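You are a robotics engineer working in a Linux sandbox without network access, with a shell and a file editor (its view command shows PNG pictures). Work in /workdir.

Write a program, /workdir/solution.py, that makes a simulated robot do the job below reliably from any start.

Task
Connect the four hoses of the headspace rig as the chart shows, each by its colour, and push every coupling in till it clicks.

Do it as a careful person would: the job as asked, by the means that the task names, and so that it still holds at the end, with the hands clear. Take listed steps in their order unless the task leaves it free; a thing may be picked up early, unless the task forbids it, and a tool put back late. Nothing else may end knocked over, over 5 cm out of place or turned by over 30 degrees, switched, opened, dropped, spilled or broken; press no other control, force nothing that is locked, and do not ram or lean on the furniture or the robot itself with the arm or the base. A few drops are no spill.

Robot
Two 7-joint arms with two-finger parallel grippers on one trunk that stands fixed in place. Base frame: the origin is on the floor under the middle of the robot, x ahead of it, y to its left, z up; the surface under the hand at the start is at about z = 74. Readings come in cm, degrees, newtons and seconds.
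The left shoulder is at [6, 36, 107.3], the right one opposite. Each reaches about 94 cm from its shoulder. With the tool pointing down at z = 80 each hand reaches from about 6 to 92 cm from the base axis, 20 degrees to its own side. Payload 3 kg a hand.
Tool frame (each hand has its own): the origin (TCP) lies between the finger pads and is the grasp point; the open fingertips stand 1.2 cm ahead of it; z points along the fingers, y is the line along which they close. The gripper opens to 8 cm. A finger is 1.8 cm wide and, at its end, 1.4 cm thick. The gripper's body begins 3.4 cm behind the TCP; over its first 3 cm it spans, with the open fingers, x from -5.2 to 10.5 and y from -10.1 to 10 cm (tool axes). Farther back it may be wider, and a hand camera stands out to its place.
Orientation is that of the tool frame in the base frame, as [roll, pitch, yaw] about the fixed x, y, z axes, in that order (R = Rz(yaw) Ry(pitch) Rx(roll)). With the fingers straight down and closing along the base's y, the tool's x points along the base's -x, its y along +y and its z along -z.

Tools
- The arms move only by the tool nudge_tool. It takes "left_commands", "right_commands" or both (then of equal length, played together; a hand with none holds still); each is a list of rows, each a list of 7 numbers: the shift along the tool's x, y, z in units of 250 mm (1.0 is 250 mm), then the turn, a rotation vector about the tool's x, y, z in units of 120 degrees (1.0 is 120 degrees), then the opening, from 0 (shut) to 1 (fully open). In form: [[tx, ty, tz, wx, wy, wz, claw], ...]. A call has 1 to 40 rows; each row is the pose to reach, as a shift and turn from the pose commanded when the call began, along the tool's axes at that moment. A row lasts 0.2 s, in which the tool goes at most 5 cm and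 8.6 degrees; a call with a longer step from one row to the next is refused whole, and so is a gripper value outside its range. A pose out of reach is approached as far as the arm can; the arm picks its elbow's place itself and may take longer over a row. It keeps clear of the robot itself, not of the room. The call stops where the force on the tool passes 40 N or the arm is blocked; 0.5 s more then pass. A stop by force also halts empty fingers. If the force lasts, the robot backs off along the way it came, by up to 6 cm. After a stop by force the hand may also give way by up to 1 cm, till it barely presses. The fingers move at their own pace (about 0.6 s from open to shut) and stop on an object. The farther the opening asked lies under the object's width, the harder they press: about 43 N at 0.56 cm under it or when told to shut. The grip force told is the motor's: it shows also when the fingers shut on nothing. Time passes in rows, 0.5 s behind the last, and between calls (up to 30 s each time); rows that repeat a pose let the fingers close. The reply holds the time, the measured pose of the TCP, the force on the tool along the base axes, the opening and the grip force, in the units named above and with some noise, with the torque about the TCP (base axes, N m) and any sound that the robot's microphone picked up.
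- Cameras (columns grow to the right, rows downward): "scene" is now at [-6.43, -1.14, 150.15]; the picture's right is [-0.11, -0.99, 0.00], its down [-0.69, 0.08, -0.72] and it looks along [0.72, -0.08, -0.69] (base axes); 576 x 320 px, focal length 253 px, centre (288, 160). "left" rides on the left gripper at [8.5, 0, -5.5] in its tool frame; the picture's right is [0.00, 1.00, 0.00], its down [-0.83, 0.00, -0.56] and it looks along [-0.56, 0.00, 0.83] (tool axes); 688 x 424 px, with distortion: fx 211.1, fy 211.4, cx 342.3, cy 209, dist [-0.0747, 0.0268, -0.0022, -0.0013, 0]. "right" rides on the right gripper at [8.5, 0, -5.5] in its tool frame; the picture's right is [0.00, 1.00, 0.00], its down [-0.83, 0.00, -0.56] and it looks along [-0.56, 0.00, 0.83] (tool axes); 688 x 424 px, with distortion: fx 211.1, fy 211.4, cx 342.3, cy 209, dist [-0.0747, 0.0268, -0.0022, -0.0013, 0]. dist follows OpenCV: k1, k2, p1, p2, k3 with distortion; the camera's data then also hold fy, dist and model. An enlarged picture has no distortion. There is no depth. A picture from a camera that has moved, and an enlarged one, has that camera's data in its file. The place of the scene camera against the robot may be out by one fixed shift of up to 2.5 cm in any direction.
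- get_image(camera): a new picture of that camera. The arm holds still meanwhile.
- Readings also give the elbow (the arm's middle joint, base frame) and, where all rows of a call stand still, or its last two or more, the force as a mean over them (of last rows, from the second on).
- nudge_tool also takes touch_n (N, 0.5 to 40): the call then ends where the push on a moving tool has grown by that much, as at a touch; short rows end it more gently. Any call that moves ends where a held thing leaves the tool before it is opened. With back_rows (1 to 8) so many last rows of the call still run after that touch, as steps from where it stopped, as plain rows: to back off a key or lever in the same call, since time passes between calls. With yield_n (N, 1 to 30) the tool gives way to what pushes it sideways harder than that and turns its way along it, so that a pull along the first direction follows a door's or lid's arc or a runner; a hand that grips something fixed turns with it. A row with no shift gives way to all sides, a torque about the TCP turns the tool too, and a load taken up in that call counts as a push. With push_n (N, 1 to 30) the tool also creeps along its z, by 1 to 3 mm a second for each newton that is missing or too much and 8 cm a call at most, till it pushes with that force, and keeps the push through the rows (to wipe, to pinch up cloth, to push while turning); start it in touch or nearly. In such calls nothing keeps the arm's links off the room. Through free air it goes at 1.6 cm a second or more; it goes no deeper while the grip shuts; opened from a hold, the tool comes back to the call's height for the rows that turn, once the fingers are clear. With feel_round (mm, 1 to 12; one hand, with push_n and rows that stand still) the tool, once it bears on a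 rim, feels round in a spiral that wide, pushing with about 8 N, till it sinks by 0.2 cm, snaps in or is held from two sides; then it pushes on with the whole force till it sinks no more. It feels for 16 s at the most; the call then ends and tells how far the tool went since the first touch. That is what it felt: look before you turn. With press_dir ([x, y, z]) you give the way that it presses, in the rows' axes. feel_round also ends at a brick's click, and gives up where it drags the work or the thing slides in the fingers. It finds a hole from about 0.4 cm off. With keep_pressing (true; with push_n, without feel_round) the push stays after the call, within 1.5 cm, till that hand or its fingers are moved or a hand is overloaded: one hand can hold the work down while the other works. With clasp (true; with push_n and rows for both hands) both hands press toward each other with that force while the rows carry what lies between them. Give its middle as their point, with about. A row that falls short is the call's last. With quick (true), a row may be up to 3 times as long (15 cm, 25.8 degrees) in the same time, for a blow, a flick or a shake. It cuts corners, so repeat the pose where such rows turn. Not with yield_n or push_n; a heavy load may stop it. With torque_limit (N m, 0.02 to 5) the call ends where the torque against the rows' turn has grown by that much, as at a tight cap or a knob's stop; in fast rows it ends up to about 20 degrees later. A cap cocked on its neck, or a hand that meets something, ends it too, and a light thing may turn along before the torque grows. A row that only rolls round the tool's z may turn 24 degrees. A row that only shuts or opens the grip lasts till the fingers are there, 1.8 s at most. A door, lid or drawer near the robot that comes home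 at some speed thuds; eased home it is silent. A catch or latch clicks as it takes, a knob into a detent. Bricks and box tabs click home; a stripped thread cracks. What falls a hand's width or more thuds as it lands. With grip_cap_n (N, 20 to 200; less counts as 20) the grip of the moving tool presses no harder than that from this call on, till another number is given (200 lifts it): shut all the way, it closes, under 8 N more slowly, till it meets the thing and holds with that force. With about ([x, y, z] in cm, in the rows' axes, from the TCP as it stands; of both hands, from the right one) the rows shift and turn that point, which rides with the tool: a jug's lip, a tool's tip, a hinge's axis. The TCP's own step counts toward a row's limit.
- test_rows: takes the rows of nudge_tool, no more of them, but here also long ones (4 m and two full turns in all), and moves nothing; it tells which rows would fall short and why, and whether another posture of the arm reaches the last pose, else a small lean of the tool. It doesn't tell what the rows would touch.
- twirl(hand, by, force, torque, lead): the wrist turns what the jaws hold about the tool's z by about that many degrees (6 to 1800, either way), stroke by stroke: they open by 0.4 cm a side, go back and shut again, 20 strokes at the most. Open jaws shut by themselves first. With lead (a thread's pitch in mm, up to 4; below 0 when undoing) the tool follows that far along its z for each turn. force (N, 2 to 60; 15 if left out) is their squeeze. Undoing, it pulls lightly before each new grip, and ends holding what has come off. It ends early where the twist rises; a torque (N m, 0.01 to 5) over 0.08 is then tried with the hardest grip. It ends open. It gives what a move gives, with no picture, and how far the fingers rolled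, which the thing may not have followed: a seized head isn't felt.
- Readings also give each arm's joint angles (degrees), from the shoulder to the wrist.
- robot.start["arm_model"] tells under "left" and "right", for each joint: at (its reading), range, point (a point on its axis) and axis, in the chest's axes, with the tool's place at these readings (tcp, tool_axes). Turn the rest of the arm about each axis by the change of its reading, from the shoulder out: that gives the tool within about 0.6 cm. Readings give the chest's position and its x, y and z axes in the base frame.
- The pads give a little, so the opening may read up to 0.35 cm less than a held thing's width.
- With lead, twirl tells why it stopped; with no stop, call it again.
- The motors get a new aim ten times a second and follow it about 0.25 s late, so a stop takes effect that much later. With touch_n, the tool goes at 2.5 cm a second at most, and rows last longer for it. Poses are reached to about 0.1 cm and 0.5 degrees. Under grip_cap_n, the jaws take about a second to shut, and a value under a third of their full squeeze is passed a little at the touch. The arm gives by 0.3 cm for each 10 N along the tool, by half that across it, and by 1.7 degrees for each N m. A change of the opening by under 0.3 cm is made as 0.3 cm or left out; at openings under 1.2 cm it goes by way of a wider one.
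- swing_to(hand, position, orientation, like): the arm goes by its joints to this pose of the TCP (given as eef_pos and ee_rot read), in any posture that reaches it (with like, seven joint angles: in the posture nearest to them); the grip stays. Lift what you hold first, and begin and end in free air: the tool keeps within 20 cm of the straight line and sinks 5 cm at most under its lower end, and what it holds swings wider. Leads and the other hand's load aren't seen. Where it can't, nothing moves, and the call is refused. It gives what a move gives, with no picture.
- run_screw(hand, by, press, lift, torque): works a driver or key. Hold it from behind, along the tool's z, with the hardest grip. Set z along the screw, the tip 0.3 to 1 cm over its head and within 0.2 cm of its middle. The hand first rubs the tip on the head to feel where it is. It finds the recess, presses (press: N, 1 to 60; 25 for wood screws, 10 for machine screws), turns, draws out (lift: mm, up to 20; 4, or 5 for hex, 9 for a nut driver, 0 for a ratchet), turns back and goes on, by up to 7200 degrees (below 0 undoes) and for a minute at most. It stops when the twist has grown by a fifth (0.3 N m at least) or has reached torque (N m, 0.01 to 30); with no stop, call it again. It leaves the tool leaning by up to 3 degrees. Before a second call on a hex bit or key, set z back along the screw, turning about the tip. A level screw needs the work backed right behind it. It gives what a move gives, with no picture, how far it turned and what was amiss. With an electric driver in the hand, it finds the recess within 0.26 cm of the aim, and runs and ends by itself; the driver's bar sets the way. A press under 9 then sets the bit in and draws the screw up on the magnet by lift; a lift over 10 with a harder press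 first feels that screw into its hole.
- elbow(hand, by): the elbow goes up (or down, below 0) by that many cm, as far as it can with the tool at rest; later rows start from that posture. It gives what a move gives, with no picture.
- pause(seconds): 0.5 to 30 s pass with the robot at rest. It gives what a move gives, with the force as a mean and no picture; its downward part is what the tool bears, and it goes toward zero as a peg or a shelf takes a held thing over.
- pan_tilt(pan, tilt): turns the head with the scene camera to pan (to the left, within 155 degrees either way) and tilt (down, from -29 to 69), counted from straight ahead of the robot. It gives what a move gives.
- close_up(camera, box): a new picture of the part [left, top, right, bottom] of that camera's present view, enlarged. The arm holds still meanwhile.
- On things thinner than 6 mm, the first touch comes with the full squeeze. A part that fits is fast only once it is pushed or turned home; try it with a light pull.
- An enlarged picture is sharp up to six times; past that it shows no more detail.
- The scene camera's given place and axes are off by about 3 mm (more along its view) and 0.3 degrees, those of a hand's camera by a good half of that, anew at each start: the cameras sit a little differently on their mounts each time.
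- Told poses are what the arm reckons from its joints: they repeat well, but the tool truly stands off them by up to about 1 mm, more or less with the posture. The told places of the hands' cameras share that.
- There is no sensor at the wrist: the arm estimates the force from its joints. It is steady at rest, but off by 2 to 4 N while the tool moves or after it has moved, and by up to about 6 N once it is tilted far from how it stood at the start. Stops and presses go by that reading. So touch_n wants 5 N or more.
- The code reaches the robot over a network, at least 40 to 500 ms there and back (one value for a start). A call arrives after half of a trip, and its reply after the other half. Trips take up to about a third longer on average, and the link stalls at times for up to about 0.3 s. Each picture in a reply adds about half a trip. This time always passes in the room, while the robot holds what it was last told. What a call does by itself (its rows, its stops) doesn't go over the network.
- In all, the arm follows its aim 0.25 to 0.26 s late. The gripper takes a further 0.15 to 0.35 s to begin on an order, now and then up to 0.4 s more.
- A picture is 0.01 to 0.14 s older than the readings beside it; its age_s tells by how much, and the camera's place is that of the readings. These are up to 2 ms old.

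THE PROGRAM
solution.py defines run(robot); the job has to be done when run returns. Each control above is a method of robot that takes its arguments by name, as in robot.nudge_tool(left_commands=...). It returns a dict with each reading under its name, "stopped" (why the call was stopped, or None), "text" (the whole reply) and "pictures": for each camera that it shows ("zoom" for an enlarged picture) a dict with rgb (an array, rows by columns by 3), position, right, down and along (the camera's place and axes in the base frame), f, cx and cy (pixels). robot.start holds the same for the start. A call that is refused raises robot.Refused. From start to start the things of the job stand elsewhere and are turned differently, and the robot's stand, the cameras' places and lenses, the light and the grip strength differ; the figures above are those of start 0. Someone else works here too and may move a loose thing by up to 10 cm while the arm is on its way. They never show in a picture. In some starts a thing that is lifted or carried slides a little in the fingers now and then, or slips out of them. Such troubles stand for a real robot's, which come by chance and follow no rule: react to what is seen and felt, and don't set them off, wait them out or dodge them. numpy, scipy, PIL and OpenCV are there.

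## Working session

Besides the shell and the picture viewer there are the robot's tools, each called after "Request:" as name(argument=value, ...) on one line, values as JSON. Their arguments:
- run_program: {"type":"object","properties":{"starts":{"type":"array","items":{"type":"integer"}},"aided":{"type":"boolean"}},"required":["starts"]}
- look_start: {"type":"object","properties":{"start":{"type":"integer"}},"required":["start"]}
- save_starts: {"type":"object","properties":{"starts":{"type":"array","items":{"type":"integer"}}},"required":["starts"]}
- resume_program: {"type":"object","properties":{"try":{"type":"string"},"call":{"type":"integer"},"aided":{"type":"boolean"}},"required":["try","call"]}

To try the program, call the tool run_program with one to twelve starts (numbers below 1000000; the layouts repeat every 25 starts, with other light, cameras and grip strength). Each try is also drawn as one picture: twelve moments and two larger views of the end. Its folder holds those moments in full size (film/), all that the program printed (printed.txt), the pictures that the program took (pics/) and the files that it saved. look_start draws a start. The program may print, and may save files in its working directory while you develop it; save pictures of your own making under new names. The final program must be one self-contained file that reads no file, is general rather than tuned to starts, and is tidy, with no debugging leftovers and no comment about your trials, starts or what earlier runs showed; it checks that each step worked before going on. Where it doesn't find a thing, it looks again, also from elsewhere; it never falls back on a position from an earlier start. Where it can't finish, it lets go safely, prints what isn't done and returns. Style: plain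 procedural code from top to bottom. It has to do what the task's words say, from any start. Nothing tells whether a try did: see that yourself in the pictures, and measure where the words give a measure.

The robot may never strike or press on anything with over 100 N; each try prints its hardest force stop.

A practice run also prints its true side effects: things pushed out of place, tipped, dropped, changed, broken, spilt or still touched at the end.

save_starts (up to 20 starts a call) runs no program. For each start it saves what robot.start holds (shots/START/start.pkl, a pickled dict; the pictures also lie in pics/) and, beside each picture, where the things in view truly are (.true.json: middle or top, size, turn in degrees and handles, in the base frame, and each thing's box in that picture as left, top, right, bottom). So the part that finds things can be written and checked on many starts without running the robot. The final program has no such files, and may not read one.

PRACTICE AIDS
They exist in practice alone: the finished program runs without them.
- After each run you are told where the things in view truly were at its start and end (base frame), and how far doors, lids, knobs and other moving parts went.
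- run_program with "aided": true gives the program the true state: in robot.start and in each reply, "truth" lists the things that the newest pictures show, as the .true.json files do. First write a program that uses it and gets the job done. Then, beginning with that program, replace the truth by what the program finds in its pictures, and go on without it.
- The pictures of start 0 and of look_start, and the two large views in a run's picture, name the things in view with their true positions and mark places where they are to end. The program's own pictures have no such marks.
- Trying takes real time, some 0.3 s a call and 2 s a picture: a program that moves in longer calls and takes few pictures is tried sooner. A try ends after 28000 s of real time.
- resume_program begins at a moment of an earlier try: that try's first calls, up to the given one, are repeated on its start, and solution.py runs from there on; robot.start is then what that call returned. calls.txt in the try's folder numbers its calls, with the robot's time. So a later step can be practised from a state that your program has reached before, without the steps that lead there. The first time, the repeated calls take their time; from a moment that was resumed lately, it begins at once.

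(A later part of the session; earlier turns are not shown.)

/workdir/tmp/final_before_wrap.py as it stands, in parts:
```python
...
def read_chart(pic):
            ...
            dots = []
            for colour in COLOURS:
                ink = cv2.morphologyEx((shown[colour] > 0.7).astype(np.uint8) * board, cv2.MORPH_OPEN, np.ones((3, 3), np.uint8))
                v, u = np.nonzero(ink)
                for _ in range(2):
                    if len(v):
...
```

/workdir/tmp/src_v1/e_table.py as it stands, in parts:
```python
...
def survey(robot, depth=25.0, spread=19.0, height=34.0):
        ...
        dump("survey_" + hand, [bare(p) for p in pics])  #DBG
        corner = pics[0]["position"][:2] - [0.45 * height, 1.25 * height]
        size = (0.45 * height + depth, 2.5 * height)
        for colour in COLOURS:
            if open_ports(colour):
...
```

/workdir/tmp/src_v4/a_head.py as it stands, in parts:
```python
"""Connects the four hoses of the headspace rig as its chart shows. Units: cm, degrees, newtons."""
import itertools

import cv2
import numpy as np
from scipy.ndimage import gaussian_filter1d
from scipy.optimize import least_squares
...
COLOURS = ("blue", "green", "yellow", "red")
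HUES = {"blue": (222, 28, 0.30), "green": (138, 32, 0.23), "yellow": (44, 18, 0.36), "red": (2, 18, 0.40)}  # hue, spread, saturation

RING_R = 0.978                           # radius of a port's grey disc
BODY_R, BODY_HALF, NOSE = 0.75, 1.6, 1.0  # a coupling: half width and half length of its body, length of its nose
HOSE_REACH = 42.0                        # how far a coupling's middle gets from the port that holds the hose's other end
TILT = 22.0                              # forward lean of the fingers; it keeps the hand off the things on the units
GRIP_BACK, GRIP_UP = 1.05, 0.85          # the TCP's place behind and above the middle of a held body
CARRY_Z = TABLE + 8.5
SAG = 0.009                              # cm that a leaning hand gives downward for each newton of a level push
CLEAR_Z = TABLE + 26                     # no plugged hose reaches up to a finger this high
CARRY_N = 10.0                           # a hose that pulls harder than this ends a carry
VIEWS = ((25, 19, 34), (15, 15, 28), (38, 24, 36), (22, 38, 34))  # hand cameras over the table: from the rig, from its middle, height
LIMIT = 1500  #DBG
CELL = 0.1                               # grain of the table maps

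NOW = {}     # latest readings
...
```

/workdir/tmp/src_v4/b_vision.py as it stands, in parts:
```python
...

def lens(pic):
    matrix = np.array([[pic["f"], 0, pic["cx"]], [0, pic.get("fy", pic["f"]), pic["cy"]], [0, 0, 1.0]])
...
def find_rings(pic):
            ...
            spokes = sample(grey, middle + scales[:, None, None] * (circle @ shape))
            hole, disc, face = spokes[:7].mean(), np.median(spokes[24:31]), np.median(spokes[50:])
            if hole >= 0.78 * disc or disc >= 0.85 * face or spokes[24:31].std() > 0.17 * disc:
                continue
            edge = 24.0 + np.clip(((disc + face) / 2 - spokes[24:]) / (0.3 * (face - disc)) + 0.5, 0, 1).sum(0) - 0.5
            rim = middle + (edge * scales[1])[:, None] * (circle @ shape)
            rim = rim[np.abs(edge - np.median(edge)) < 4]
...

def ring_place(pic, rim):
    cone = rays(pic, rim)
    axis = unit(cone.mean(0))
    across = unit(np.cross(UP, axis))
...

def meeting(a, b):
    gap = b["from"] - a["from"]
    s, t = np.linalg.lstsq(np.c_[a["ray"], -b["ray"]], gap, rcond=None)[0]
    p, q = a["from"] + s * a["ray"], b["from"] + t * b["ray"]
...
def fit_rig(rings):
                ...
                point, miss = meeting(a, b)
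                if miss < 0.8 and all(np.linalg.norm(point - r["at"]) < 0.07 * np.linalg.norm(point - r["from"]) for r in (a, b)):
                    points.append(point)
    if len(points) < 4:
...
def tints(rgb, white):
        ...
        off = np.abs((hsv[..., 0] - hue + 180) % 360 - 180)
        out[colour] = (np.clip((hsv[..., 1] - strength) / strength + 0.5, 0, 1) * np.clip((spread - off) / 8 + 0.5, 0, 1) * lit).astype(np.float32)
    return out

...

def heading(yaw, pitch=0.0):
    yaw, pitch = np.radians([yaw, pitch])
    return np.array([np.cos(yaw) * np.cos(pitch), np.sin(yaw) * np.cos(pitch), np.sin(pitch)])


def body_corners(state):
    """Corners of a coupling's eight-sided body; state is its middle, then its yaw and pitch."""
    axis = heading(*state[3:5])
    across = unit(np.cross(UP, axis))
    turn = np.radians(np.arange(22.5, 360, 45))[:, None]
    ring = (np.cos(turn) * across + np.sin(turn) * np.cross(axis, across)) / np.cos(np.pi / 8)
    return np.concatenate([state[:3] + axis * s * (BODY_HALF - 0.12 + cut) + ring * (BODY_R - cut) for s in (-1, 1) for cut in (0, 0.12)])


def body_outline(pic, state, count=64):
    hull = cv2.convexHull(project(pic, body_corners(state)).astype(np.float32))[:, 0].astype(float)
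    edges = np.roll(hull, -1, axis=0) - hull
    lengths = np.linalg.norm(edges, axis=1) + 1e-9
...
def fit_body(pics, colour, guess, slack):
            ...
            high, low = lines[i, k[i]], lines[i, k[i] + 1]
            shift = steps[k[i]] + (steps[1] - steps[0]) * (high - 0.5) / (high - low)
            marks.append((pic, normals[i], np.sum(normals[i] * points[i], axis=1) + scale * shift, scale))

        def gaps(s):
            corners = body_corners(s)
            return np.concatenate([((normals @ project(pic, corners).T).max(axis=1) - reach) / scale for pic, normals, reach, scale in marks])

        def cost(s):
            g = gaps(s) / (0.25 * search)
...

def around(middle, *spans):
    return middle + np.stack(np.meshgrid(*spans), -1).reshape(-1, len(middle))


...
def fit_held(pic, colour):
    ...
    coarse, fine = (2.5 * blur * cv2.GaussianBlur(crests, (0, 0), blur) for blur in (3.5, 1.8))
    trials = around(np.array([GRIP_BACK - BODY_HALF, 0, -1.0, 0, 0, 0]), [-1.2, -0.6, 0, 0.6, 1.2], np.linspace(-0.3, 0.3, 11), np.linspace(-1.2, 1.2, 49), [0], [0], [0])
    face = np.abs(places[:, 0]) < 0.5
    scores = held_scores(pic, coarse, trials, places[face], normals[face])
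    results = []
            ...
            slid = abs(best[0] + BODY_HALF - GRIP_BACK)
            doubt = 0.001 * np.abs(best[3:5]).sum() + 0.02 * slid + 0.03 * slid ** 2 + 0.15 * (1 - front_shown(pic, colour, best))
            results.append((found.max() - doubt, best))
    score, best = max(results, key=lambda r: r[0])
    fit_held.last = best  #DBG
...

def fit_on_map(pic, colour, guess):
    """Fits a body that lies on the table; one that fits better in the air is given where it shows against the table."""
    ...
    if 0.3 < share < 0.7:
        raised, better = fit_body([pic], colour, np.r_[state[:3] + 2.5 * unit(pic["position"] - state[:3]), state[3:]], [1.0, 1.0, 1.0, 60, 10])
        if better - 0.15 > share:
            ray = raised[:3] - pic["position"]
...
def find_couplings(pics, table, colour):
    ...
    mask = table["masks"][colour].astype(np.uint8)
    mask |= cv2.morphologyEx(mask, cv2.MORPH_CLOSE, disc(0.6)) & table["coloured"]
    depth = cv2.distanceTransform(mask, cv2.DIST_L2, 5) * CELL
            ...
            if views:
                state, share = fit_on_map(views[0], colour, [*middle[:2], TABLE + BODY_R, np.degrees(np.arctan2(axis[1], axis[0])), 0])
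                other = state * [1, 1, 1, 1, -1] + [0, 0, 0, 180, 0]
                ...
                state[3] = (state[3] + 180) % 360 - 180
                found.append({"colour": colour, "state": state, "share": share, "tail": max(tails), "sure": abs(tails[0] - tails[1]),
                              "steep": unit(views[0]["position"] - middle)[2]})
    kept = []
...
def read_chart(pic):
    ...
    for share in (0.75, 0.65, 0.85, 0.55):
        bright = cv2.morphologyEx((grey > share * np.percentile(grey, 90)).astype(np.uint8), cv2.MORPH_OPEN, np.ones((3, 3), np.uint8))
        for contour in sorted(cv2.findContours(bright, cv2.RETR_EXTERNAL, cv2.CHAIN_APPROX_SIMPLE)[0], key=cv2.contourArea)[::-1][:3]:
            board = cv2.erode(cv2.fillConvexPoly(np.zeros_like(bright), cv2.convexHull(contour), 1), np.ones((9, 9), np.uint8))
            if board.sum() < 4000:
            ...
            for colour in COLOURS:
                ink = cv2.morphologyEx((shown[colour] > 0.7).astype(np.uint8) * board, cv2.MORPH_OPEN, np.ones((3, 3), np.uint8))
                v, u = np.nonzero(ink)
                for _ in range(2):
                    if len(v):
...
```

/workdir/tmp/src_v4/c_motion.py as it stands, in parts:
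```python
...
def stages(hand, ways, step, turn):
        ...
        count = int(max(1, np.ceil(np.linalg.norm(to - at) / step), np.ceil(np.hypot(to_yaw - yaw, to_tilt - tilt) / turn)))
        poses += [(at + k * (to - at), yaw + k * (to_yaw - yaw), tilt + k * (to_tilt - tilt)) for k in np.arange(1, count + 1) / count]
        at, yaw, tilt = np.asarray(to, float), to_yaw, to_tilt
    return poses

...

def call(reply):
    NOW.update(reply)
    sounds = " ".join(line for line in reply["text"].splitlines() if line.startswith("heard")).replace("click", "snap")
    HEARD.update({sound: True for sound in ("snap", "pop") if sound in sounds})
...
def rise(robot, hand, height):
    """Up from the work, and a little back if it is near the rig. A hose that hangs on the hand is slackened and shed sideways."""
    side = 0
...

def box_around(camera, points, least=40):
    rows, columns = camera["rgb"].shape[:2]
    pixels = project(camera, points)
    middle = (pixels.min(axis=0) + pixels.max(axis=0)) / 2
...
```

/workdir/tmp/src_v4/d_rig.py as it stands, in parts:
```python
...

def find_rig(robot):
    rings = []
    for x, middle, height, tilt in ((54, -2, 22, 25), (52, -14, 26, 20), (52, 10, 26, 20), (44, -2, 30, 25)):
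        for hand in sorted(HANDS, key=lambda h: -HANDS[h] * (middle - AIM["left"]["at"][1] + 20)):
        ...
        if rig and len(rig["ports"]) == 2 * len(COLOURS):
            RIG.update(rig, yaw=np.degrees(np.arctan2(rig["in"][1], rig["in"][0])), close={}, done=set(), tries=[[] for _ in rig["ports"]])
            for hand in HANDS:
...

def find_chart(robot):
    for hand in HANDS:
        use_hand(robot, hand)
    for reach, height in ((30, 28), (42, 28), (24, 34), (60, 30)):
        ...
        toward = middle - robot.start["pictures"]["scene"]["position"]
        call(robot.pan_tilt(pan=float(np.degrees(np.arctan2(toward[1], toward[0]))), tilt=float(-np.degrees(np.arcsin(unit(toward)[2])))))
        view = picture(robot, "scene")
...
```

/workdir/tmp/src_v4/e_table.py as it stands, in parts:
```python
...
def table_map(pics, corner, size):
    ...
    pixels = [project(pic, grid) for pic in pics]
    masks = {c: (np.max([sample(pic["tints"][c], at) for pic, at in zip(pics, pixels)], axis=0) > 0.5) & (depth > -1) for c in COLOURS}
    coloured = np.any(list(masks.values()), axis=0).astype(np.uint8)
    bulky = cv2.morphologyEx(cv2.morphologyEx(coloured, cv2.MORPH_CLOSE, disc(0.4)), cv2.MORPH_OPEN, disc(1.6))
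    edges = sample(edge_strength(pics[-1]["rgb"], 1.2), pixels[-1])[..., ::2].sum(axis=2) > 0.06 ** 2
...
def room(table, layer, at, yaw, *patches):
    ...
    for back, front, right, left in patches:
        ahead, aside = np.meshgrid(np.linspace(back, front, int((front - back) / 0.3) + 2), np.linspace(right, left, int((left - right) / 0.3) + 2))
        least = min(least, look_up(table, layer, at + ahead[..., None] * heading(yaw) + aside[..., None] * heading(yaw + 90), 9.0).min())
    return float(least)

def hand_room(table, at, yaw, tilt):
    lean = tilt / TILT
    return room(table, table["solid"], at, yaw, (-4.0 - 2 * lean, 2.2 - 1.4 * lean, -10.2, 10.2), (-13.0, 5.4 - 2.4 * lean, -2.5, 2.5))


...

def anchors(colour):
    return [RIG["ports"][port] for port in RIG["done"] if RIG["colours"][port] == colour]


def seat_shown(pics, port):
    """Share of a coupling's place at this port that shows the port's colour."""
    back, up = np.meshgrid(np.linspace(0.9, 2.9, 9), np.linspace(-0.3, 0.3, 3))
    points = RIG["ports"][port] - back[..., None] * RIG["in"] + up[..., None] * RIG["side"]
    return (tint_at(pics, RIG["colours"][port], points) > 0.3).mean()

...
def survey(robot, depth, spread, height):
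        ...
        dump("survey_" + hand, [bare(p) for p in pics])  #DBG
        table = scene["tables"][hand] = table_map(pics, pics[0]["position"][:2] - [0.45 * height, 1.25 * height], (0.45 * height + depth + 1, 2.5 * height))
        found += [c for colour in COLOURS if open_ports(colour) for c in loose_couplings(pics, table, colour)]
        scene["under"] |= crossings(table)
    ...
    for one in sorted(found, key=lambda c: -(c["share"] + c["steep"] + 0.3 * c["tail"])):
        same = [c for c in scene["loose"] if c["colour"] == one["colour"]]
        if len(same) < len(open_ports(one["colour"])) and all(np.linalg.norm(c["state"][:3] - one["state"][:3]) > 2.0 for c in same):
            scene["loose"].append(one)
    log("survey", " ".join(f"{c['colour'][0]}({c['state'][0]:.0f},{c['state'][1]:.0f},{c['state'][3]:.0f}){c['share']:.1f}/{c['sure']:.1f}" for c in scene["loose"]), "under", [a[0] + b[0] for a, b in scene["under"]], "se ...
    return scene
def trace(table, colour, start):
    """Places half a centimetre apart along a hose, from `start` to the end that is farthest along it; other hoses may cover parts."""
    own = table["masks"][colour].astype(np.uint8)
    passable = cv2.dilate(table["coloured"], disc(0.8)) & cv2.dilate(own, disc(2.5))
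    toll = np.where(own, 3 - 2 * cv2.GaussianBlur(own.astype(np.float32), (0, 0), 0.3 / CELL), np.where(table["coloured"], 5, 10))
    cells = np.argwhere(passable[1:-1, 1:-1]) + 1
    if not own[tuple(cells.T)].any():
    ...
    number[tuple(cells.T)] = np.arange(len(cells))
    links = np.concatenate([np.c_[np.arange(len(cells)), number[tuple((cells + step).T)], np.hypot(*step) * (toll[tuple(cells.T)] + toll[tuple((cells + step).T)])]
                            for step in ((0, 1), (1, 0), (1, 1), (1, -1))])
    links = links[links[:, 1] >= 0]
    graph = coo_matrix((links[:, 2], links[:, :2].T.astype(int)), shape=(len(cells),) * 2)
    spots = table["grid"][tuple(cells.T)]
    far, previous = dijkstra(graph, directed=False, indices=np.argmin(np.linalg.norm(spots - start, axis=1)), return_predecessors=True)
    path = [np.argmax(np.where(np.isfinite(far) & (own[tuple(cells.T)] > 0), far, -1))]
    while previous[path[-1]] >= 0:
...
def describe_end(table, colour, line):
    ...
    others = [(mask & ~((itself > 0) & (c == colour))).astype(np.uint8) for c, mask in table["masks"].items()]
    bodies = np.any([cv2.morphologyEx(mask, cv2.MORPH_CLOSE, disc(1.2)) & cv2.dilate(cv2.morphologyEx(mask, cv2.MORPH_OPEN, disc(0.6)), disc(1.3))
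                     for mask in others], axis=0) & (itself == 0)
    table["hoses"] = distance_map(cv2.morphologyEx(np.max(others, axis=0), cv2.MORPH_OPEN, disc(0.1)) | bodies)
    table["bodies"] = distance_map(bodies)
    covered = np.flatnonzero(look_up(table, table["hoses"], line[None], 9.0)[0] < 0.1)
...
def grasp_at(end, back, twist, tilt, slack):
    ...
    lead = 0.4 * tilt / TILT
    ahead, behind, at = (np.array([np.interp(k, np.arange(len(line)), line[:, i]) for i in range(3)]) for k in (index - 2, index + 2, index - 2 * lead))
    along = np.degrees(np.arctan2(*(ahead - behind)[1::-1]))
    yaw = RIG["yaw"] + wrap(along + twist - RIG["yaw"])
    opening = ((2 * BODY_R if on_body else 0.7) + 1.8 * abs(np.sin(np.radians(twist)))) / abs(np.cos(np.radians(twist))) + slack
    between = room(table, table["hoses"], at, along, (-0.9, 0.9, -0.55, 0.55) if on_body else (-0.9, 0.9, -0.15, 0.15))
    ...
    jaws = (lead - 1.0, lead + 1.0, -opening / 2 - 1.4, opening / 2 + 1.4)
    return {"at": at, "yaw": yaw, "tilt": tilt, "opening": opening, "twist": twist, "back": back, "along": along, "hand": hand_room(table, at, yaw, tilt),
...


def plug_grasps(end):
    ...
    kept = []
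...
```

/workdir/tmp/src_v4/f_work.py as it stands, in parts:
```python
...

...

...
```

```bash
cd /workdir && cat > tmp/tidy.py <<'EOF'
def edit(path, pairs):
    s=open(path).read()
    for old,new in pairs:
        assert s.count(old)==1,(path,old,s.count(old))
        s=s.replace(old,new)
    open(path,'w').write(s)

edit('src/a_head.py',[
('''HUES = {"blue": (222, 28, 0.30), "green": (138, 32, 0.23), "yellow": (44, 18, 0.36), "red": (2, 18, 0.40)}  # hue, spread, saturation
''','''# Each colour's hue, the spread of that hue and its least saturation.
HUES = {"blue": (222, 28, 0.30), "green": (138, 32, 0.23), "yellow": (44, 18, 0.36), "red": (2, 18, 0.40)}
'''),
('''RING_R = 0.978                           # radius''','''RING_R = 0.978                            # radius'''),
('''HOSE_REACH = 42.0                        #''','''HOSE_REACH = 42.0                         #'''),
('''TILT = 22.0                              #''','''TILT = 22.0                               #'''),
('''GRIP_BACK, GRIP_UP = 1.05, 0.85          #''','''GRIP_BACK, GRIP_UP = 1.05, 0.85           #'''),
('''CARRY_Z = TABLE + 8.5
SAG = 0.009                              # cm that a leaning hand gives downward for each newton of a level push
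CLEAR_Z = TABLE + 26                     # no plugged hose reaches up to a finger this high
CARRY_N = 10.0                           # a hose that pulls harder than this ends a carry
VIEWS = ((25, 19, 34), (15, 15, 28), (38, 24, 36), (22, 38, 34))  # hand cameras over the table: from the rig, from its middle, height
LIMIT = 1500  #DBG
CELL = 0.1                               # grain of the table maps
''','''CARRY_Z = TABLE + 8.5                     # a carried coupling passes over the plugged ones at this height
CLEAR_Z = TABLE + 26                      # no plugged hose reaches up to a hand this high
CARRY_N = 10.0                            # a hose that pulls harder than this ends a carry
SAG = 0.009                               # cm that a leaning hand gives downward for each newton of a level push
CELL = 0.1                                # grain of the table maps
# Places of the hand cameras over the table: distance from the rig, distance from its middle, height.
VIEWS = ((25, 19, 34), (15, 15, 28), (38, 24, 36), (22, 38, 34))
LIMIT = 2500  #DBG
'''),
('''"""Connects the four hoses of the headspace rig as its chart shows. Units: cm, degrees, newtons."""
''','''"""Connects the four hoses of the headspace rig as its chart shows. Units: cm, degrees, newtons.

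The hand cameras find the ports and the head camera reads the chart. Then, round by round, the table is
surveyed and one coupling is either plugged or, if other hoses are in the way, moved to a free place.
"""
'''),
])

edit('src/b_vision.py',[
('''def lens(pic):''','''def heading(yaw, pitch=0.0):
    yaw, pitch = np.radians([yaw, pitch])
    return np.array([np.cos(yaw) * np.cos(pitch), np.sin(yaw) * np.cos(pitch), np.sin(pitch)])


def yaw_of(v):
    return np.degrees(np.arctan2(v[1], v[0]))


def lens(pic):'''),
('''def heading(yaw, pitch=0.0):
    yaw, pitch = np.radians([yaw, pitch])
    return np.array([np.cos(yaw) * np.cos(pitch), np.sin(yaw) * np.cos(pitch), np.sin(pitch)])


def body_corners''','''def body_corners'''),
('''            hole, disc, face = spokes[:7].mean(), np.median(spokes[24:31]), np.median(spokes[50:])
            if hole >= 0.78 * disc or disc >= 0.85 * face or spokes[24:31].std() > 0.17 * disc:
                continue
            edge = 24.0 + np.clip(((disc + face) / 2 - spokes[24:]) / (0.3 * (face - disc)) + 0.5, 0, 1).sum(0) - 0.5
''','''            hole, ring, face = spokes[:7].mean(), np.median(spokes[24:31]), np.median(spokes[50:])
            if hole >= 0.78 * ring or ring >= 0.85 * face or spokes[24:31].std() > 0.17 * ring:
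                continue
            edge = 24.0 + np.clip(((ring + face) / 2 - spokes[24:]) / (0.3 * (face - ring)) + 0.5, 0, 1).sum(0) - 0.5
'''),
('''def ring_place(pic, rim):
''','''def ring_place(pic, rim):
    """The ray to the middle of a port's disc, and its place on that ray as its size in the picture tells."""
'''),
('''def meeting(a, b):
''','''def meeting(a, b):
    """Where the rays to two rings come closest, and by how much they miss each other."""
'''),
('''                if miss < 0.8 and all(np.linalg.norm(point - r["at"]) < 0.07 * np.linalg.norm(point - r["from"]) for r in (a, b)):
''','''                sizes_agree = all(np.linalg.norm(point - r["at"]) < 0.07 * np.linalg.norm(point - r["from"]) for r in (a, b))
                if miss < 0.8 and sizes_agree:
'''),
('''        out[colour] = (np.clip((hsv[..., 1] - strength) / strength + 0.5, 0, 1) * np.clip((spread - off) / 8 + 0.5, 0, 1) * lit).astype(np.float32)
''','''        vivid = np.clip((hsv[..., 1] - strength) / strength + 0.5, 0, 1)
        out[colour] = (vivid * np.clip((spread - off) / 8 + 0.5, 0, 1) * lit).astype(np.float32)
'''),
('''    return np.concatenate([state[:3] + axis * s * (BODY_HALF - 0.12 + cut) + ring * (BODY_R - cut) for s in (-1, 1) for cut in (0, 0.12)])
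''','''    return np.concatenate([state[:3] + axis * end * (BODY_HALF - 0.12 + cut) + ring * (BODY_R - cut)
                           for end in (-1, 1) for cut in (0, 0.12)])
'''),
('''def body_outline(pic, state, count=64):
''','''def body_outline(pic, state, count=64):
    """Evenly spread pixels on the outline of a coupling's body, with their outward normals."""
'''),
('''            shift = steps[k[i]] + (steps[1] - steps[0]) * (high - 0.5) / (high - low)
            marks.append((pic, normals[i], np.sum(normals[i] * points[i], axis=1) + scale * shift, scale))
''','''            offset = steps[k[i]] + (steps[1] - steps[0]) * (high - 0.5) / (high - low)
            marks.append((pic, normals[i], np.sum(normals[i] * points[i], axis=1) + scale * offset, scale))
'''),
('''            return np.concatenate([((normals @ project(pic, corners).T).max(axis=1) - reach) / scale for pic, normals, reach, scale in marks])
''','''            return np.concatenate([((normals @ project(pic, corners).T).max(axis=1) - reach) / scale
                                   for pic, normals, reach, scale in marks])
'''),
('''def around(middle, *spans):
''','''def around(middle, *spans):
    """A grid of rows about `middle`, with one list of offsets for each column."""
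'''),
('''    trials = around(np.array([GRIP_BACK - BODY_HALF, 0, -1.0, 0, 0, 0]), [-1.2, -0.6, 0, 0.6, 1.2], np.linspace(-0.3, 0.3, 11), np.linspace(-1.2, 1.2, 49), [0], [0], [0])
''','''    trials = around(np.array([GRIP_BACK - BODY_HALF, 0, -1.0, 0, 0, 0]),
                    [-1.2, -0.6, 0, 0.6, 1.2], np.linspace(-0.3, 0.3, 11), np.linspace(-1.2, 1.2, 49), [0], [0], [0])
'''),
('''            doubt = 0.001 * np.abs(best[3:5]).sum() + 0.02 * slid + 0.03 * slid ** 2 + 0.15 * (1 - front_shown(pic, colour, best))
            results.append((found.max() - doubt, best))
''','''            doubt = 0.001 * np.abs(best[3:5]).sum() + 0.02 * slid + 0.03 * slid ** 2
            results.append((found.max() - doubt - 0.15 * (1 - front_shown(pic, colour, best)), best))
'''),
('''def fit_on_map(''','''def opened(mask, radius):
    return cv2.morphologyEx(mask, cv2.MORPH_OPEN, disc(radius))


def closed(mask, radius):
    return cv2.morphologyEx(mask, cv2.MORPH_CLOSE, disc(radius))


def without_specks(mask):
    return cv2.morphologyEx(mask.astype(np.uint8), cv2.MORPH_OPEN, np.ones((3, 3), np.uint8))


def fit_on_map('''),
('''        raised, better = fit_body([pic], colour, np.r_[state[:3] + 2.5 * unit(pic["position"] - state[:3]), state[3:]], [1.0, 1.0, 1.0, 60, 10])
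''','''        nearer = np.r_[state[:3] + 2.5 * unit(pic["position"] - state[:3]), state[3:]]
        raised, better = fit_body([pic], colour, nearer, [1.0, 1.0, 1.0, 60, 10])
'''),
('''    mask |= cv2.morphologyEx(mask, cv2.MORPH_CLOSE, disc(0.6)) & table["coloured"]''','''    mask |= closed(mask, 0.6) & table["coloured"]'''),
('''TABLE + BODY_R, np.degrees(np.arctan2(axis[1], axis[0])), 0])''','''TABLE + BODY_R, yaw_of(axis), 0])'''),
('''                found.append({"colour": colour, "state": state, "share": share, "tail": max(tails), "sure": abs(tails[0] - tails[1]),
''','''                found.append({"colour": colour, "state": state, "share": share, "tail": max(tails),
'''),
('''        bright = cv2.morphologyEx((grey > share * np.percentile(grey, 90)).astype(np.uint8), cv2.MORPH_OPEN, np.ones((3, 3), np.uint8))
        for contour in sorted(cv2.findContours(bright, cv2.RETR_EXTERNAL, cv2.CHAIN_APPROX_SIMPLE)[0], key=cv2.contourArea)[::-1][:3]:
''','''        bright = without_specks(grey > share * np.percentile(grey, 90))
        contours = cv2.findContours(bright, cv2.RETR_EXTERNAL, cv2.CHAIN_APPROX_SIMPLE)[0]
        for contour in sorted(contours, key=cv2.contourArea)[::-1][:3]:
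'''),
('''                ink = cv2.morphologyEx((shown[colour] > 0.7).astype(np.uint8) * board, cv2.MORPH_OPEN, np.ones((3, 3), np.uint8))
                v, u = np.nonzero(ink)
''','''                v, u = np.nonzero(without_specks((shown[colour] > 0.7) * board))
'''),
])

edit('src/c_motion.py',[
('''        poses += [(at + k * (to - at), yaw + k * (to_yaw - yaw), tilt + k * (to_tilt - tilt)) for k in np.arange(1, count + 1) / count]
''','''        poses += [(at + k * (to - at), yaw + k * (to_yaw - yaw), tilt + k * (to_tilt - tilt))
                  for k in np.arange(1, count + 1) / count]
'''),
('''    """Up from the work, and a little back if it is near the rig. A hose that hangs on the hand is slackened and shed sideways."""''',
'''    """Up from the work, and a little back near the rig. A hose that hangs on the hand is slackened and shed sideways."""'''),
('''def call(reply):
''','''def call(reply):
    """Keeps a reply's readings and the sounds in it."""
'''),
('''def box_around(camera, points, least=40):
''','''def box_around(camera, points, least=40):
    """The part of a camera's view, in the picture's own proportions, that holds these points."""
'''),
])

edit('src/d_rig.py',[
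('''def find_rig(robot):
''','''def find_rig(robot):
    """Looks ahead with both hands, from one place after another, till all ports are found."""
'''),
('''            RIG.update(rig, yaw=np.degrees(np.arctan2(rig["in"][1], rig["in"][0])), close={}''','''            RIG.update(rig, yaw=yaw_of(rig["in"]), close={}'''),
('''def find_chart(robot):
''','''def find_chart(robot):
    """Turns the head to the chart behind the rig and reads it, with the hands out of the view."""
'''),
('''pan=float(np.degrees(np.arctan2(toward[1], toward[0]))),''','''pan=float(yaw_of(toward)),'''),
])

edit('src/e_table.py',[
('''    masks = {c: (np.max([sample(pic["tints"][c], at) for pic, at in zip(pics, pixels)], axis=0) > 0.5) & (depth > -1) for c in COLOURS}
''','''    masks = {c: (np.max([sample(pic["tints"][c], at) for pic, at in zip(pics, pixels)], axis=0) > 0.5) & (depth > -1)
             for c in COLOURS}
'''),
('''    bulky = cv2.morphologyEx(cv2.morphologyEx(coloured, cv2.MORPH_CLOSE, disc(0.4)), cv2.MORPH_OPEN, disc(1.6))''','''    bulky = opened(closed(coloured, 0.4), 1.6)'''),
('''        ahead, aside = np.meshgrid(np.linspace(back, front, int((front - back) / 0.3) + 2), np.linspace(right, left, int((left - right) / 0.3) + 2))
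        least = min(least, look_up(table, layer, at + ahead[..., None] * heading(yaw) + aside[..., None] * heading(yaw + 90), 9.0).min())
''','''        ahead, aside = np.meshgrid(*(np.linspace(a, b, int((b - a) / 0.3) + 2) for a, b in ((back, front), (right, left))))
        points = at + ahead[..., None] * heading(yaw) + aside[..., None] * heading(yaw + 90)
        least = min(least, look_up(table, layer, points, 9.0).min())
'''),
('''    lean = tilt / TILT
    return room(table, table["solid"], at, yaw, (-4.0 - 2 * lean, 2.2 - 1.4 * lean, -10.2, 10.2), (-13.0, 5.4 - 2.4 * lean, -2.5, 2.5))
''','''    """Distance from the hand's body and its camera to the rig and other solid things."""
    lean = tilt / TILT
    across, lengthwise = (-4.0 - 2 * lean, 2.2 - 1.4 * lean, -10.2, 10.2), (-13.0, 5.4 - 2.4 * lean, -2.5, 2.5)
    return room(table, table["solid"], at, yaw, across, lengthwise)
'''),
('''def anchors(colour):
''','''def anchors(colour):
    """Places of the ports that already hold this hose."""
'''),
('''    back, up = np.meshgrid(np.linspace(0.9, 2.9, 9), np.linspace(-0.3, 0.3, 3))
    points = RIG["ports"][port] - back[..., None] * RIG["in"] + up[..., None] * RIG["side"]
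''','''    back, aside = np.meshgrid(np.linspace(0.9, 2.9, 9), np.linspace(-0.3, 0.3, 3))
    points = RIG["ports"][port] - back[..., None] * RIG["in"] + aside[..., None] * RIG["side"]
'''),
('''        table = scene["tables"][hand] = table_map(pics, pics[0]["position"][:2] - [0.45 * height, 1.25 * height], (0.45 * height + depth + 1, 2.5 * height))
''','''        corner = pics[0]["position"][:2] - [0.45 * height, 1.25 * height]
        table = scene["tables"][hand] = table_map(pics, corner, (0.45 * height + depth + 1, 2.5 * height))
'''),
('''        same = [c for c in scene["loose"] if c["colour"] == one["colour"]]
        if len(same) < len(open_ports(one["colour"])) and all(np.linalg.norm(c["state"][:3] - one["state"][:3]) > 2.0 for c in same):
''','''        same = [c["state"][:3] for c in scene["loose"] if c["colour"] == one["colour"]]
        if len(same) < len(open_ports(one["colour"])) and all(np.linalg.norm(at - one["state"][:3]) > 2.0 for at in same):
'''),
('''{c['share']:.1f}/{c['sure']:.1f}''','''{c['share']:.1f}'''),
('''    """Places half a centimetre apart along a hose, from `start` to the end that is farthest along it; other hoses may cover parts."""''',
'''    """Places half a centimetre apart along a hose, from `start` to its far end; other hoses may cover parts of it."""'''),
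('''    toll = np.where(own, 3 - 2 * cv2.GaussianBlur(own.astype(np.float32), (0, 0), 0.3 / CELL), np.where(table["coloured"], 5, 10))
''','''    central = cv2.GaussianBlur(own.astype(np.float32), (0, 0), 0.3 / CELL)
    toll = np.where(own, 3 - 2 * central, np.where(table["coloured"], 5, 10))
'''),
('''    links = np.concatenate([np.c_[np.arange(len(cells)), number[tuple((cells + step).T)], np.hypot(*step) * (toll[tuple(cells.T)] + toll[tuple((cells + step).T)])]
''','''    links = np.concatenate([np.c_[np.arange(len(cells)), number[tuple((cells + step).T)],
                                  np.hypot(*step) * (toll[tuple(cells.T)] + toll[tuple((cells + step).T)])]
'''),
('''    far, previous = dijkstra(graph, directed=False, indices=np.argmin(np.linalg.norm(spots - start, axis=1)), return_predecessors=True)
''','''    first = np.argmin(np.linalg.norm(spots - start, axis=1))
    far, previous = dijkstra(graph, directed=False, indices=first, return_predecessors=True)
'''),
('''    bodies = np.any([cv2.morphologyEx(mask, cv2.MORPH_CLOSE, disc(1.2)) & cv2.dilate(cv2.morphologyEx(mask, cv2.MORPH_OPEN, disc(0.6)), disc(1.3))
                     for mask in others], axis=0) & (itself == 0)
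    table["hoses"] = distance_map(cv2.morphologyEx(np.max(others, axis=0), cv2.MORPH_OPEN, disc(0.1)) | bodies)
''','''    bodies = np.any([closed(mask, 1.2) & cv2.dilate(opened(mask, 0.6), disc(1.3)) for mask in others], axis=0) & (itself == 0)
    table["hoses"] = distance_map(opened(np.max(others, axis=0), 0.1) | bodies)
'''),
('''    ahead, behind, at = (np.array([np.interp(k, np.arange(len(line)), line[:, i]) for i in range(3)]) for k in (index - 2, index + 2, index - 2 * lead))
    along = np.degrees(np.arctan2(*(ahead - behind)[1::-1]))
''','''    ahead, behind, at = (np.array([np.interp(k, np.arange(len(line)), line[:, i]) for i in range(3)])
                         for k in (index - 2, index + 2, index - 2 * lead))
    along = yaw_of(ahead - behind)
'''),
('''    return {"at": at, "yaw": yaw, "tilt": tilt, "opening": opening, "twist": twist, "back": back, "along": along, "hand": hand_room(table, at, yaw, tilt),
            "fingers": room(table, table["hoses"], at, yaw, jaws), "free": between > 0 and room(table, table["bodies"], at, yaw, jaws) > -0.1}
''','''    return {"at": at, "yaw": yaw, "tilt": tilt, "opening": opening, "twist": twist, "back": back, "along": along,
            "hand": hand_room(table, at, yaw, tilt), "fingers": room(table, table["hoses"], at, yaw, jaws),
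            "free": between > 0 and room(table, table["bodies"], at, yaw, jaws) > -0.1}
'''),
('''    """The grip on the rear of the body that leaves most room, if any; the jaws may be turned against it, as they set it straight."""
    options = []
    for twist, back, slack in itertools.product((0, -10, 10, -20, 20, -30, 30), GRIP_BACK + np.array([0, 0.25, -0.25]), (1.5, 0.9)):
        grasp = grasp_at(end, back, twist, TILT, slack)
        if grasp["hand"] > 0.2 and grasp["free"]:
            ease = 6 * min(grasp["fingers"], 0.4) + 6 * min(grasp["hand"], 0.6) - abs(twist) / 25 - abs(back - GRIP_BACK) + 0.4 * slack
''','''    """The grip on the rear of the body that leaves most room, if any; jaws that are turned against it set it straight."""
    options = []
    for twist, farther, slack in itertools.product((0, -10, 10, -20, 20, -30, 30), (0, 0.25, -0.25), (1.5, 0.9)):
        grasp = grasp_at(end, GRIP_BACK + farther, twist, TILT, slack)
        if grasp["hand"] > 0.2 and grasp["free"]:
            ease = 6 * min(grasp["fingers"], 0.4) + 6 * min(grasp["hand"], 0.6) - abs(twist) / 25 - abs(farther) + 0.4 * slack
'''),
('''    """Upright grips on the body or along the hose, either way round: near ones to lift the coupling aside, far ones to drag it."""
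    backs = [b for b in np.arange(4.0, min(0.5 * len(end["line"]) - 4.5, HOSE_REACH - 15)) if depth_of(end["line"][int(5 + 2 * b)]) > 5]
    options = []
    for back, turn, twist in itertools.product(([-0.8, 0.0, 0.8] if "state" in end else []) + backs, (0, 180), (0, -25, 25, -50, 50)):
        for slack in (1.5, 0.9) if back < BODY_HALF else (3.0, 1.7):
            grasp = grasp_at(end, back, turn + twist, 0.0, slack)
            if grasp["hand"] > 0.4 and grasp["free"] and abs(grasp["yaw"] - RIG["yaw"]) < 125 and (back > BODY_HALF or abs(twist) < 30):
                lifts = back <= 8 and "state" in end
                score = (4.6 - 0.15 * abs(back) if lifts else 2.8 - 0.05 * back) + 3 * min(grasp["fingers"], 0.4) - 3 * (grasp["fingers"] < 0)
                options.append(dict(grasp, use="lift" if lifts else "drag", score=score + 0.15 * slack - abs(twist) / 50 - turn / 150 * lifts))
''','''    """Upright grips on the body or the hose, either way round: near ones to lift the coupling aside, far ones to drag it."""
    line, options = end["line"], []
    on_body = [-0.8, 0.0, 0.8] if "state" in end else []
    on_hose = [b for b in np.arange(4.0, min(0.5 * len(line) - 4.5, HOSE_REACH - 15)) if depth_of(line[int(5 + 2 * b)]) > 5]
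    for back, turn in itertools.product(on_body + on_hose, (0, 180)):
        twists, slacks = ((0, -25, 25), (1.5, 0.9)) if back < BODY_HALF else ((0, -25, 25, -50, 50), (3.0, 1.7))
        for twist, slack in itertools.product(twists, slacks):
            grasp = grasp_at(end, back, turn + twist, 0.0, slack)
            if grasp["hand"] > 0.4 and grasp["free"] and abs(grasp["yaw"] - RIG["yaw"]) < 125:
                lifts = back <= 8 and "state" in end
                score = 4.6 - 0.15 * abs(back) - turn / 150 if lifts else 2.8 - 0.05 * back
                score += 3 * min(grasp["fingers"], 0.4) - 3 * (grasp["fingers"] < 0) + 0.15 * slack - abs(twist) / 50
                options.append(dict(grasp, use="lift" if lifts else "drag", score=score))
'''),
])

edit('src/f_work.py',[
('''def approach(grasp):
''','''def approach(grasp):
    """The poses on the way down to a grip: high and clear of the rig, close above it, and the grip itself."""
'''),
('''def let_go(robot, hand, opening=2.8):
''','''def let_go(robot, hand, opening=2.8):
    """Opens no wider than the neighbours allow and lifts the hand clear of all hoses."""
'''),
('''                best = max(best, (min(gain, need) - 0.1 * length - abs(turn) / 40 + 0.05 * (depth_of(to) - depth_of(start)), to), key=lambda b: b[0])
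''','''                worth = min(gain, need) - 0.1 * length - abs(turn) / 40 + 0.05 * (depth_of(to) - depth_of(start))
                best = max(best, (worth, to), key=lambda b: b[0])
'''),
('''    move(robot, hand, [(start + lift, grasp["yaw"], grasp["tilt"]), (best[1] + lift, grasp["yaw"], grasp["tilt"])], step=0.5, touch_n=CARRY_N + 2)
''','''    move(robot, hand, [(at + lift, grasp["yaw"], grasp["tilt"]) for at in (start, best[1])], step=0.5, touch_n=CARRY_N + 2)
'''),
('''    """Lays a coupling on a free place in front of the rig, turned toward it as far as may be; one that dangles is trailed out."""''',
'''    """Lays a coupling on a free place in front of the rig, turned toward it if possible; one that dangles is trailed out."""'''),
('''    places = [spot - grasp["back"] * ahead for spot in free_spots(scene, hand, port)]
    for place in [p for p in places if depth_of(p) > 14.5 and within_hose(port, p, grasp["back"] + 3) and NOW[hand + "_width"] > 0.15][:8]:
''','''    places = [spot - grasp["back"] * ahead for spot in free_spots(scene, hand, port)] if NOW[hand + "_width"] > 0.15 else []
    for place in [p for p in places if depth_of(p) > 14.5 and within_hose(port, p, grasp["back"] + 3)][:8]:
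'''),
('''        ways = [(start, aim["yaw"], aim["tilt"]), (over, aim["yaw"], grasp["tilt"]), (over, yaw, grasp["tilt"]), (place + 3.5 * UP, yaw, grasp["tilt"])]
''','''        ways = [(start, aim["yaw"], aim["tilt"]), (over, aim["yaw"], grasp["tilt"]),
                (over, yaw, grasp["tilt"]), (place + 3.5 * UP, yaw, grasp["tilt"])]
'''),
('''    level = TILT - held[4]
''','''    seat = RIG["close"].get((hand, port), RIG["ports"][port]) + NOSE * RIG["in"]
    level = TILT - held[4]
'''),
('''        home = RIG["close"].get((hand, port), RIG["ports"][port]) + NOSE * RIG["in"] - frame(RIG["yaw"], tilt) @ frame(0, TILT).T @ nose
''','''        home = seat - frame(RIG["yaw"], tilt) @ frame(0, TILT).T @ nose
'''),
('''        ways[1:1] = [(start - max(0.0, depth_of(lane) - depth_of(start)) * RIG["in"], yaw, TILT), (lane, RIG["yaw"] + np.clip(yaw - RIG["yaw"], -20, 20), TILT)]
''','''        ways[1:1] = [(start - max(0.0, depth_of(lane) - depth_of(start)) * RIG["in"], yaw, TILT),
                     (lane, RIG["yaw"] + np.clip(yaw - RIG["yaw"], -20, 20), TILT)]
'''),
('''    """Pushes along the port's axis in small steps, giving way sideways, till it clicks. True if the coupling then holds fast."""''',
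'''    """Pushes along the port's axis in small steps, giving way sideways, till it clicks. True if it then holds fast."""'''),
('''    hand = choose_hand(robot, approach(grasp) + carry_ways(grasp["at"], grasp["yaw"], home) + [(home + RIG["in"], RIG["yaw"], TILT)])
''','''    ways = approach(grasp) + carry_ways(grasp["at"], grasp["yaw"], home) + [(home + RIG["in"], RIG["yaw"], TILT)]
    hand = choose_hand(robot, ways)
'''),
('''    grasp = {"at": usual_home(port) - 0.4 * RIG["in"], "yaw": RIG["yaw"], "tilt": TILT, "twist": 0.0, "back": GRIP_BACK, "use": "press"}
''','''    grasp = dict(at=usual_home(port) - 0.4 * RIG["in"], yaw=RIG["yaw"], tilt=TILT, twist=0.0, back=GRIP_BACK, use="press")
'''),
('''    """The order in which the fewest couplings end up beneath a plugged hose and the fewest hoses are pulled from under another."""''',
'''    """The order that leaves the fewest couplings beneath a plugged hose and pulls the fewest hoses from under another."""'''),
('''def connect_all(robot):
''','''def connect_all(robot):
    """Surveys and acts in turn till every port is done and still shows its coupling; with nothing to try, looks from elsewhere."""
'''),
('''        AIM[hand]["camera"] = dict(pic, position=axes.T @ (pic["position"] - position), **{k: axes.T @ pic[k] for k in ("right", "down", "along")})
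''','''        AIM[hand]["camera"] = dict(pic, position=axes.T @ (pic["position"] - position),
                                   **{k: axes.T @ pic[k] for k in ("right", "down", "along")})
'''),
('''        print("Not done:", ", ".join(f"{c} coupling of port {p + 1} from the left" for p, c in enumerate(RIG["colours"]) if p not in RIG["done"]))
''','''        left_over = [f"{c} coupling of port {p + 1} from the left" for p, c in enumerate(RIG["colours"]) if p not in RIG["done"]]
        print("Not done:", ", ".join(left_over))
'''),
('''"All four hoses are connected; every coupling clicked in and bore a light pull."''','''"All four hoses are connected; every coupling is pushed home and bore a pull."'''),
])
EOF
python3 tmp/tidy.py && ./build.sh final && awk 'length($0)>128 {print NR": "$0}' solution.py; sed -n '/^def connect_all/,$p' solution.py
```

```text
1317 solution.py
1266:     """Surveys and acts in turn till every port is done and still shows its coupling; with nothing to try, looks from elsewhere."""
1314:         left_over = [f"{c} coupling of port {p + 1} from the left" for p, c in enumerate(RIG["colours"]) if p not in RIG["done"]]
def connect_all(robot):
    """Surveys and acts in turn till every port is done and still shows its coupling; with nothing to try, looks from elsewhere."""
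    idle = 0
    for _ in range(60):
        scene = survey(robot, *VIEWS[idle])
        if HEARD.pop("pop", None) and RIG["done"] <= scene["seated"]:
            RIG["done"].clear()
        if idle == 0 and not RIG["done"] <= scene["seated"]:
            RIG["done"] &= scene["seated"] | survey(robot, *VIEWS[1])["seated"]
            scene = survey(robot, *VIEWS[0])
        if len(RIG["done"]) == len(RIG["ports"]):
            return
        hanging = [port for port in scene["seated"] - RIG["done"] if len(RIG["tries"][port]) < 12
                   and len(pairings(scene["loose"], RIG["colours"][port])) < len(open_ports(RIG["colours"][port]))]
        if hanging:
            press_in(robot, scene, hanging[0])
        idle = 0 if hanging or next_step(robot, scene, idle > 1) else idle + 1
        if idle == len(VIEWS):
            return


def clear_hands(robot):
    for hand in HANDS:
        take_aim_from_readings(hand)
        if AIM[hand]["opening"] == 0:
            set_down(robot, hand, TABLE + 2.0)
    for hand in sorted(HANDS, key=lambda h: -AIM[h]["at"][2]):
        use_hand(robot, hand)


def run(robot):
    for store in (NOW, HEARD, AIM, WHITE, RIG):
        store.clear()
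    call(robot.start)
    for hand in HANDS:
        take_aim_from_readings(hand)
        position, axes = measured(hand)
        pic = robot.start["pictures"][hand]
        AIM[hand]["camera"] = dict(pic, position=axes.T @ (pic["position"] - position),
                                   **{k: axes.T @ pic[k] for k in ("right", "down", "along")})
    try:
        if find_rig(robot) and find_chart(robot):
            connect_all(robot)
    except robot.Refused as refusal:
        print("Stopped:", refusal)
    clear_hands(robot)
    if "colours" not in RIG:
        print("Not done: the rig or its chart was not found.")
    elif len(RIG["done"]) < len(RIG["ports"]):
        left_over = [f"{c} coupling of port {p + 1} from the left" for p, c in enumerate(RIG["colours"]) if p not in RIG["done"]]
        print("Not done:", ", ".join(left_over))
    else:
        print("All four hoses are connected; every coupling is pushed home and bore a pull.")
```

```bash
cd /workdir && python3 - <<'EOF'
p='src/f_work.py'; s=open(p).read()
s=s.replace('"""Surveys and acts in turn till every port is done and still shows its coupling; with nothing to try, looks from elsewhere."""',
'''"""Surveys and acts in turn till every port is done and still shows its coupling. With nothing to try, it looks from
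    elsewhere. If a coupling was heard to let go and none is missing from its port, all are pressed in again."""''')
s=s.replace('''        left_over = [f"{c} coupling of port {p + 1} from the left" for p, c in enumerate(RIG["colours"]) if p not in RIG["done"]]
        print("Not done:", ", ".join(left_over))
''','''        for colour in COLOURS:
            for port in open_ports(colour):
                print(f"Not done: the {colour} coupling of port {port + 1} from the left.")
''')
open(p,'w').write(s)
EOF
./build.sh final; cp solution.py tmp/final_new.py; cat > t10.py <<'EOF'
import sys,pickle,glob,os,copy,random
sys.path.insert(0,'/workdir/tmp')
import final_before_wrap as A, final_new as B, numpy as np, cv2, json
random.seed(1)
def same(a,b):
    if isinstance(a,dict): return all(same(a[k],b[k]) for k in b if k in a and k not in('table',))
    if isinstance(a,(list,tuple)): return len(a)==len(b) and all(same(x,y) for x,y in zip(a,b))
    if isinstance(a,(str,set)) or a is None: return a==b
    return np.allclose(a,b,atol=1e-6)
n=0
for f in random.sample(glob.glob('runs/023_*/d*_inspect_*.pkl'),24):
    d=os.path.dirname(f); t=float(os.path.basename(f)[1:7]); hand=f.split('_')[-1][:-4]
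    st=max((g for g in glob.glob(d+'/d*_state.pkl') if float(os.path.basename(g)[1:7])<t))
    out=[]
    for S in (A,B):
        for store,saved in zip((S.AIM,S.WHITE,S.RIG),pickle.load(open(st,'rb'))): store.clear(); store.update(saved)
        pics=pickle.load(open(f,'rb'))
        for p in pics: p['tints']=S.tints(p['rgb'],S.WHITE[hand])
        ray=S.rays(pics[0],[[pics[0]['rgb'].shape[1]/2,pics[0]['rgb'].shape[0]/2]])[0]; spot=pics[0]['position']+ray*(74.75-pics[0]['position'][2])/ray[2]
        table=S.table_map(pics,spot[:2]-28,(56,56))
        S.look_down=lambda robot,spot,port:(pics,table)
        cs=[c for col in S.COLOURS for c in S.loose_couplings(pics,table,col)]
        res=[cs,S.crossings(table),table['solid']]
        if cs:
            c=min(cs,key=lambda c:np.linalg.norm(c['state'][:3]-spot))
            e=S.inspect(None,c,0); res+=[e,S.plug_grasps(e),S.moving_grasps(e),S.free_spots({'tables':{'left':table,'right':table}},hand,3)]
        out.append(res)
    print(same(*out),end=' ')
for f in random.sample(glob.glob('runs/023_*/d*_held_*.pkl'),6):
    pic,white,colour=pickle.load(open(f,'rb')); pic['tints']=A.tints(pic['rgb'],white)
    print(same(A.fit_held(pic,colour),B.fit_held(pic,colour)),end=' ')
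for d in glob.glob('runs/023_*'):
    sc=sorted(glob.glob(d+'/pics/*_scene.png'))[1]; k=int(os.path.basename(sc)[:3])
    pic={'rgb':cv2.imread(d+'/pics/%03d_zoom.png'%(k+1))[...,::-1].copy()}
    print(''.join(c[0] for c in B.read_chart(pic)),end=' ')
EOF
python3 t10.py
```

```text
1319 solution.py
False True True True True True True True True True True True True True True True True True False True True False False True True True True True True True bgbgyryr bgbgyryr bgbgyryr bgbgyryr bgbgyryr bgbgyryr bgbgyryr bgbgyryr bgbgyryr bgbgyryr bgbgyryr bgbgyryr 
```

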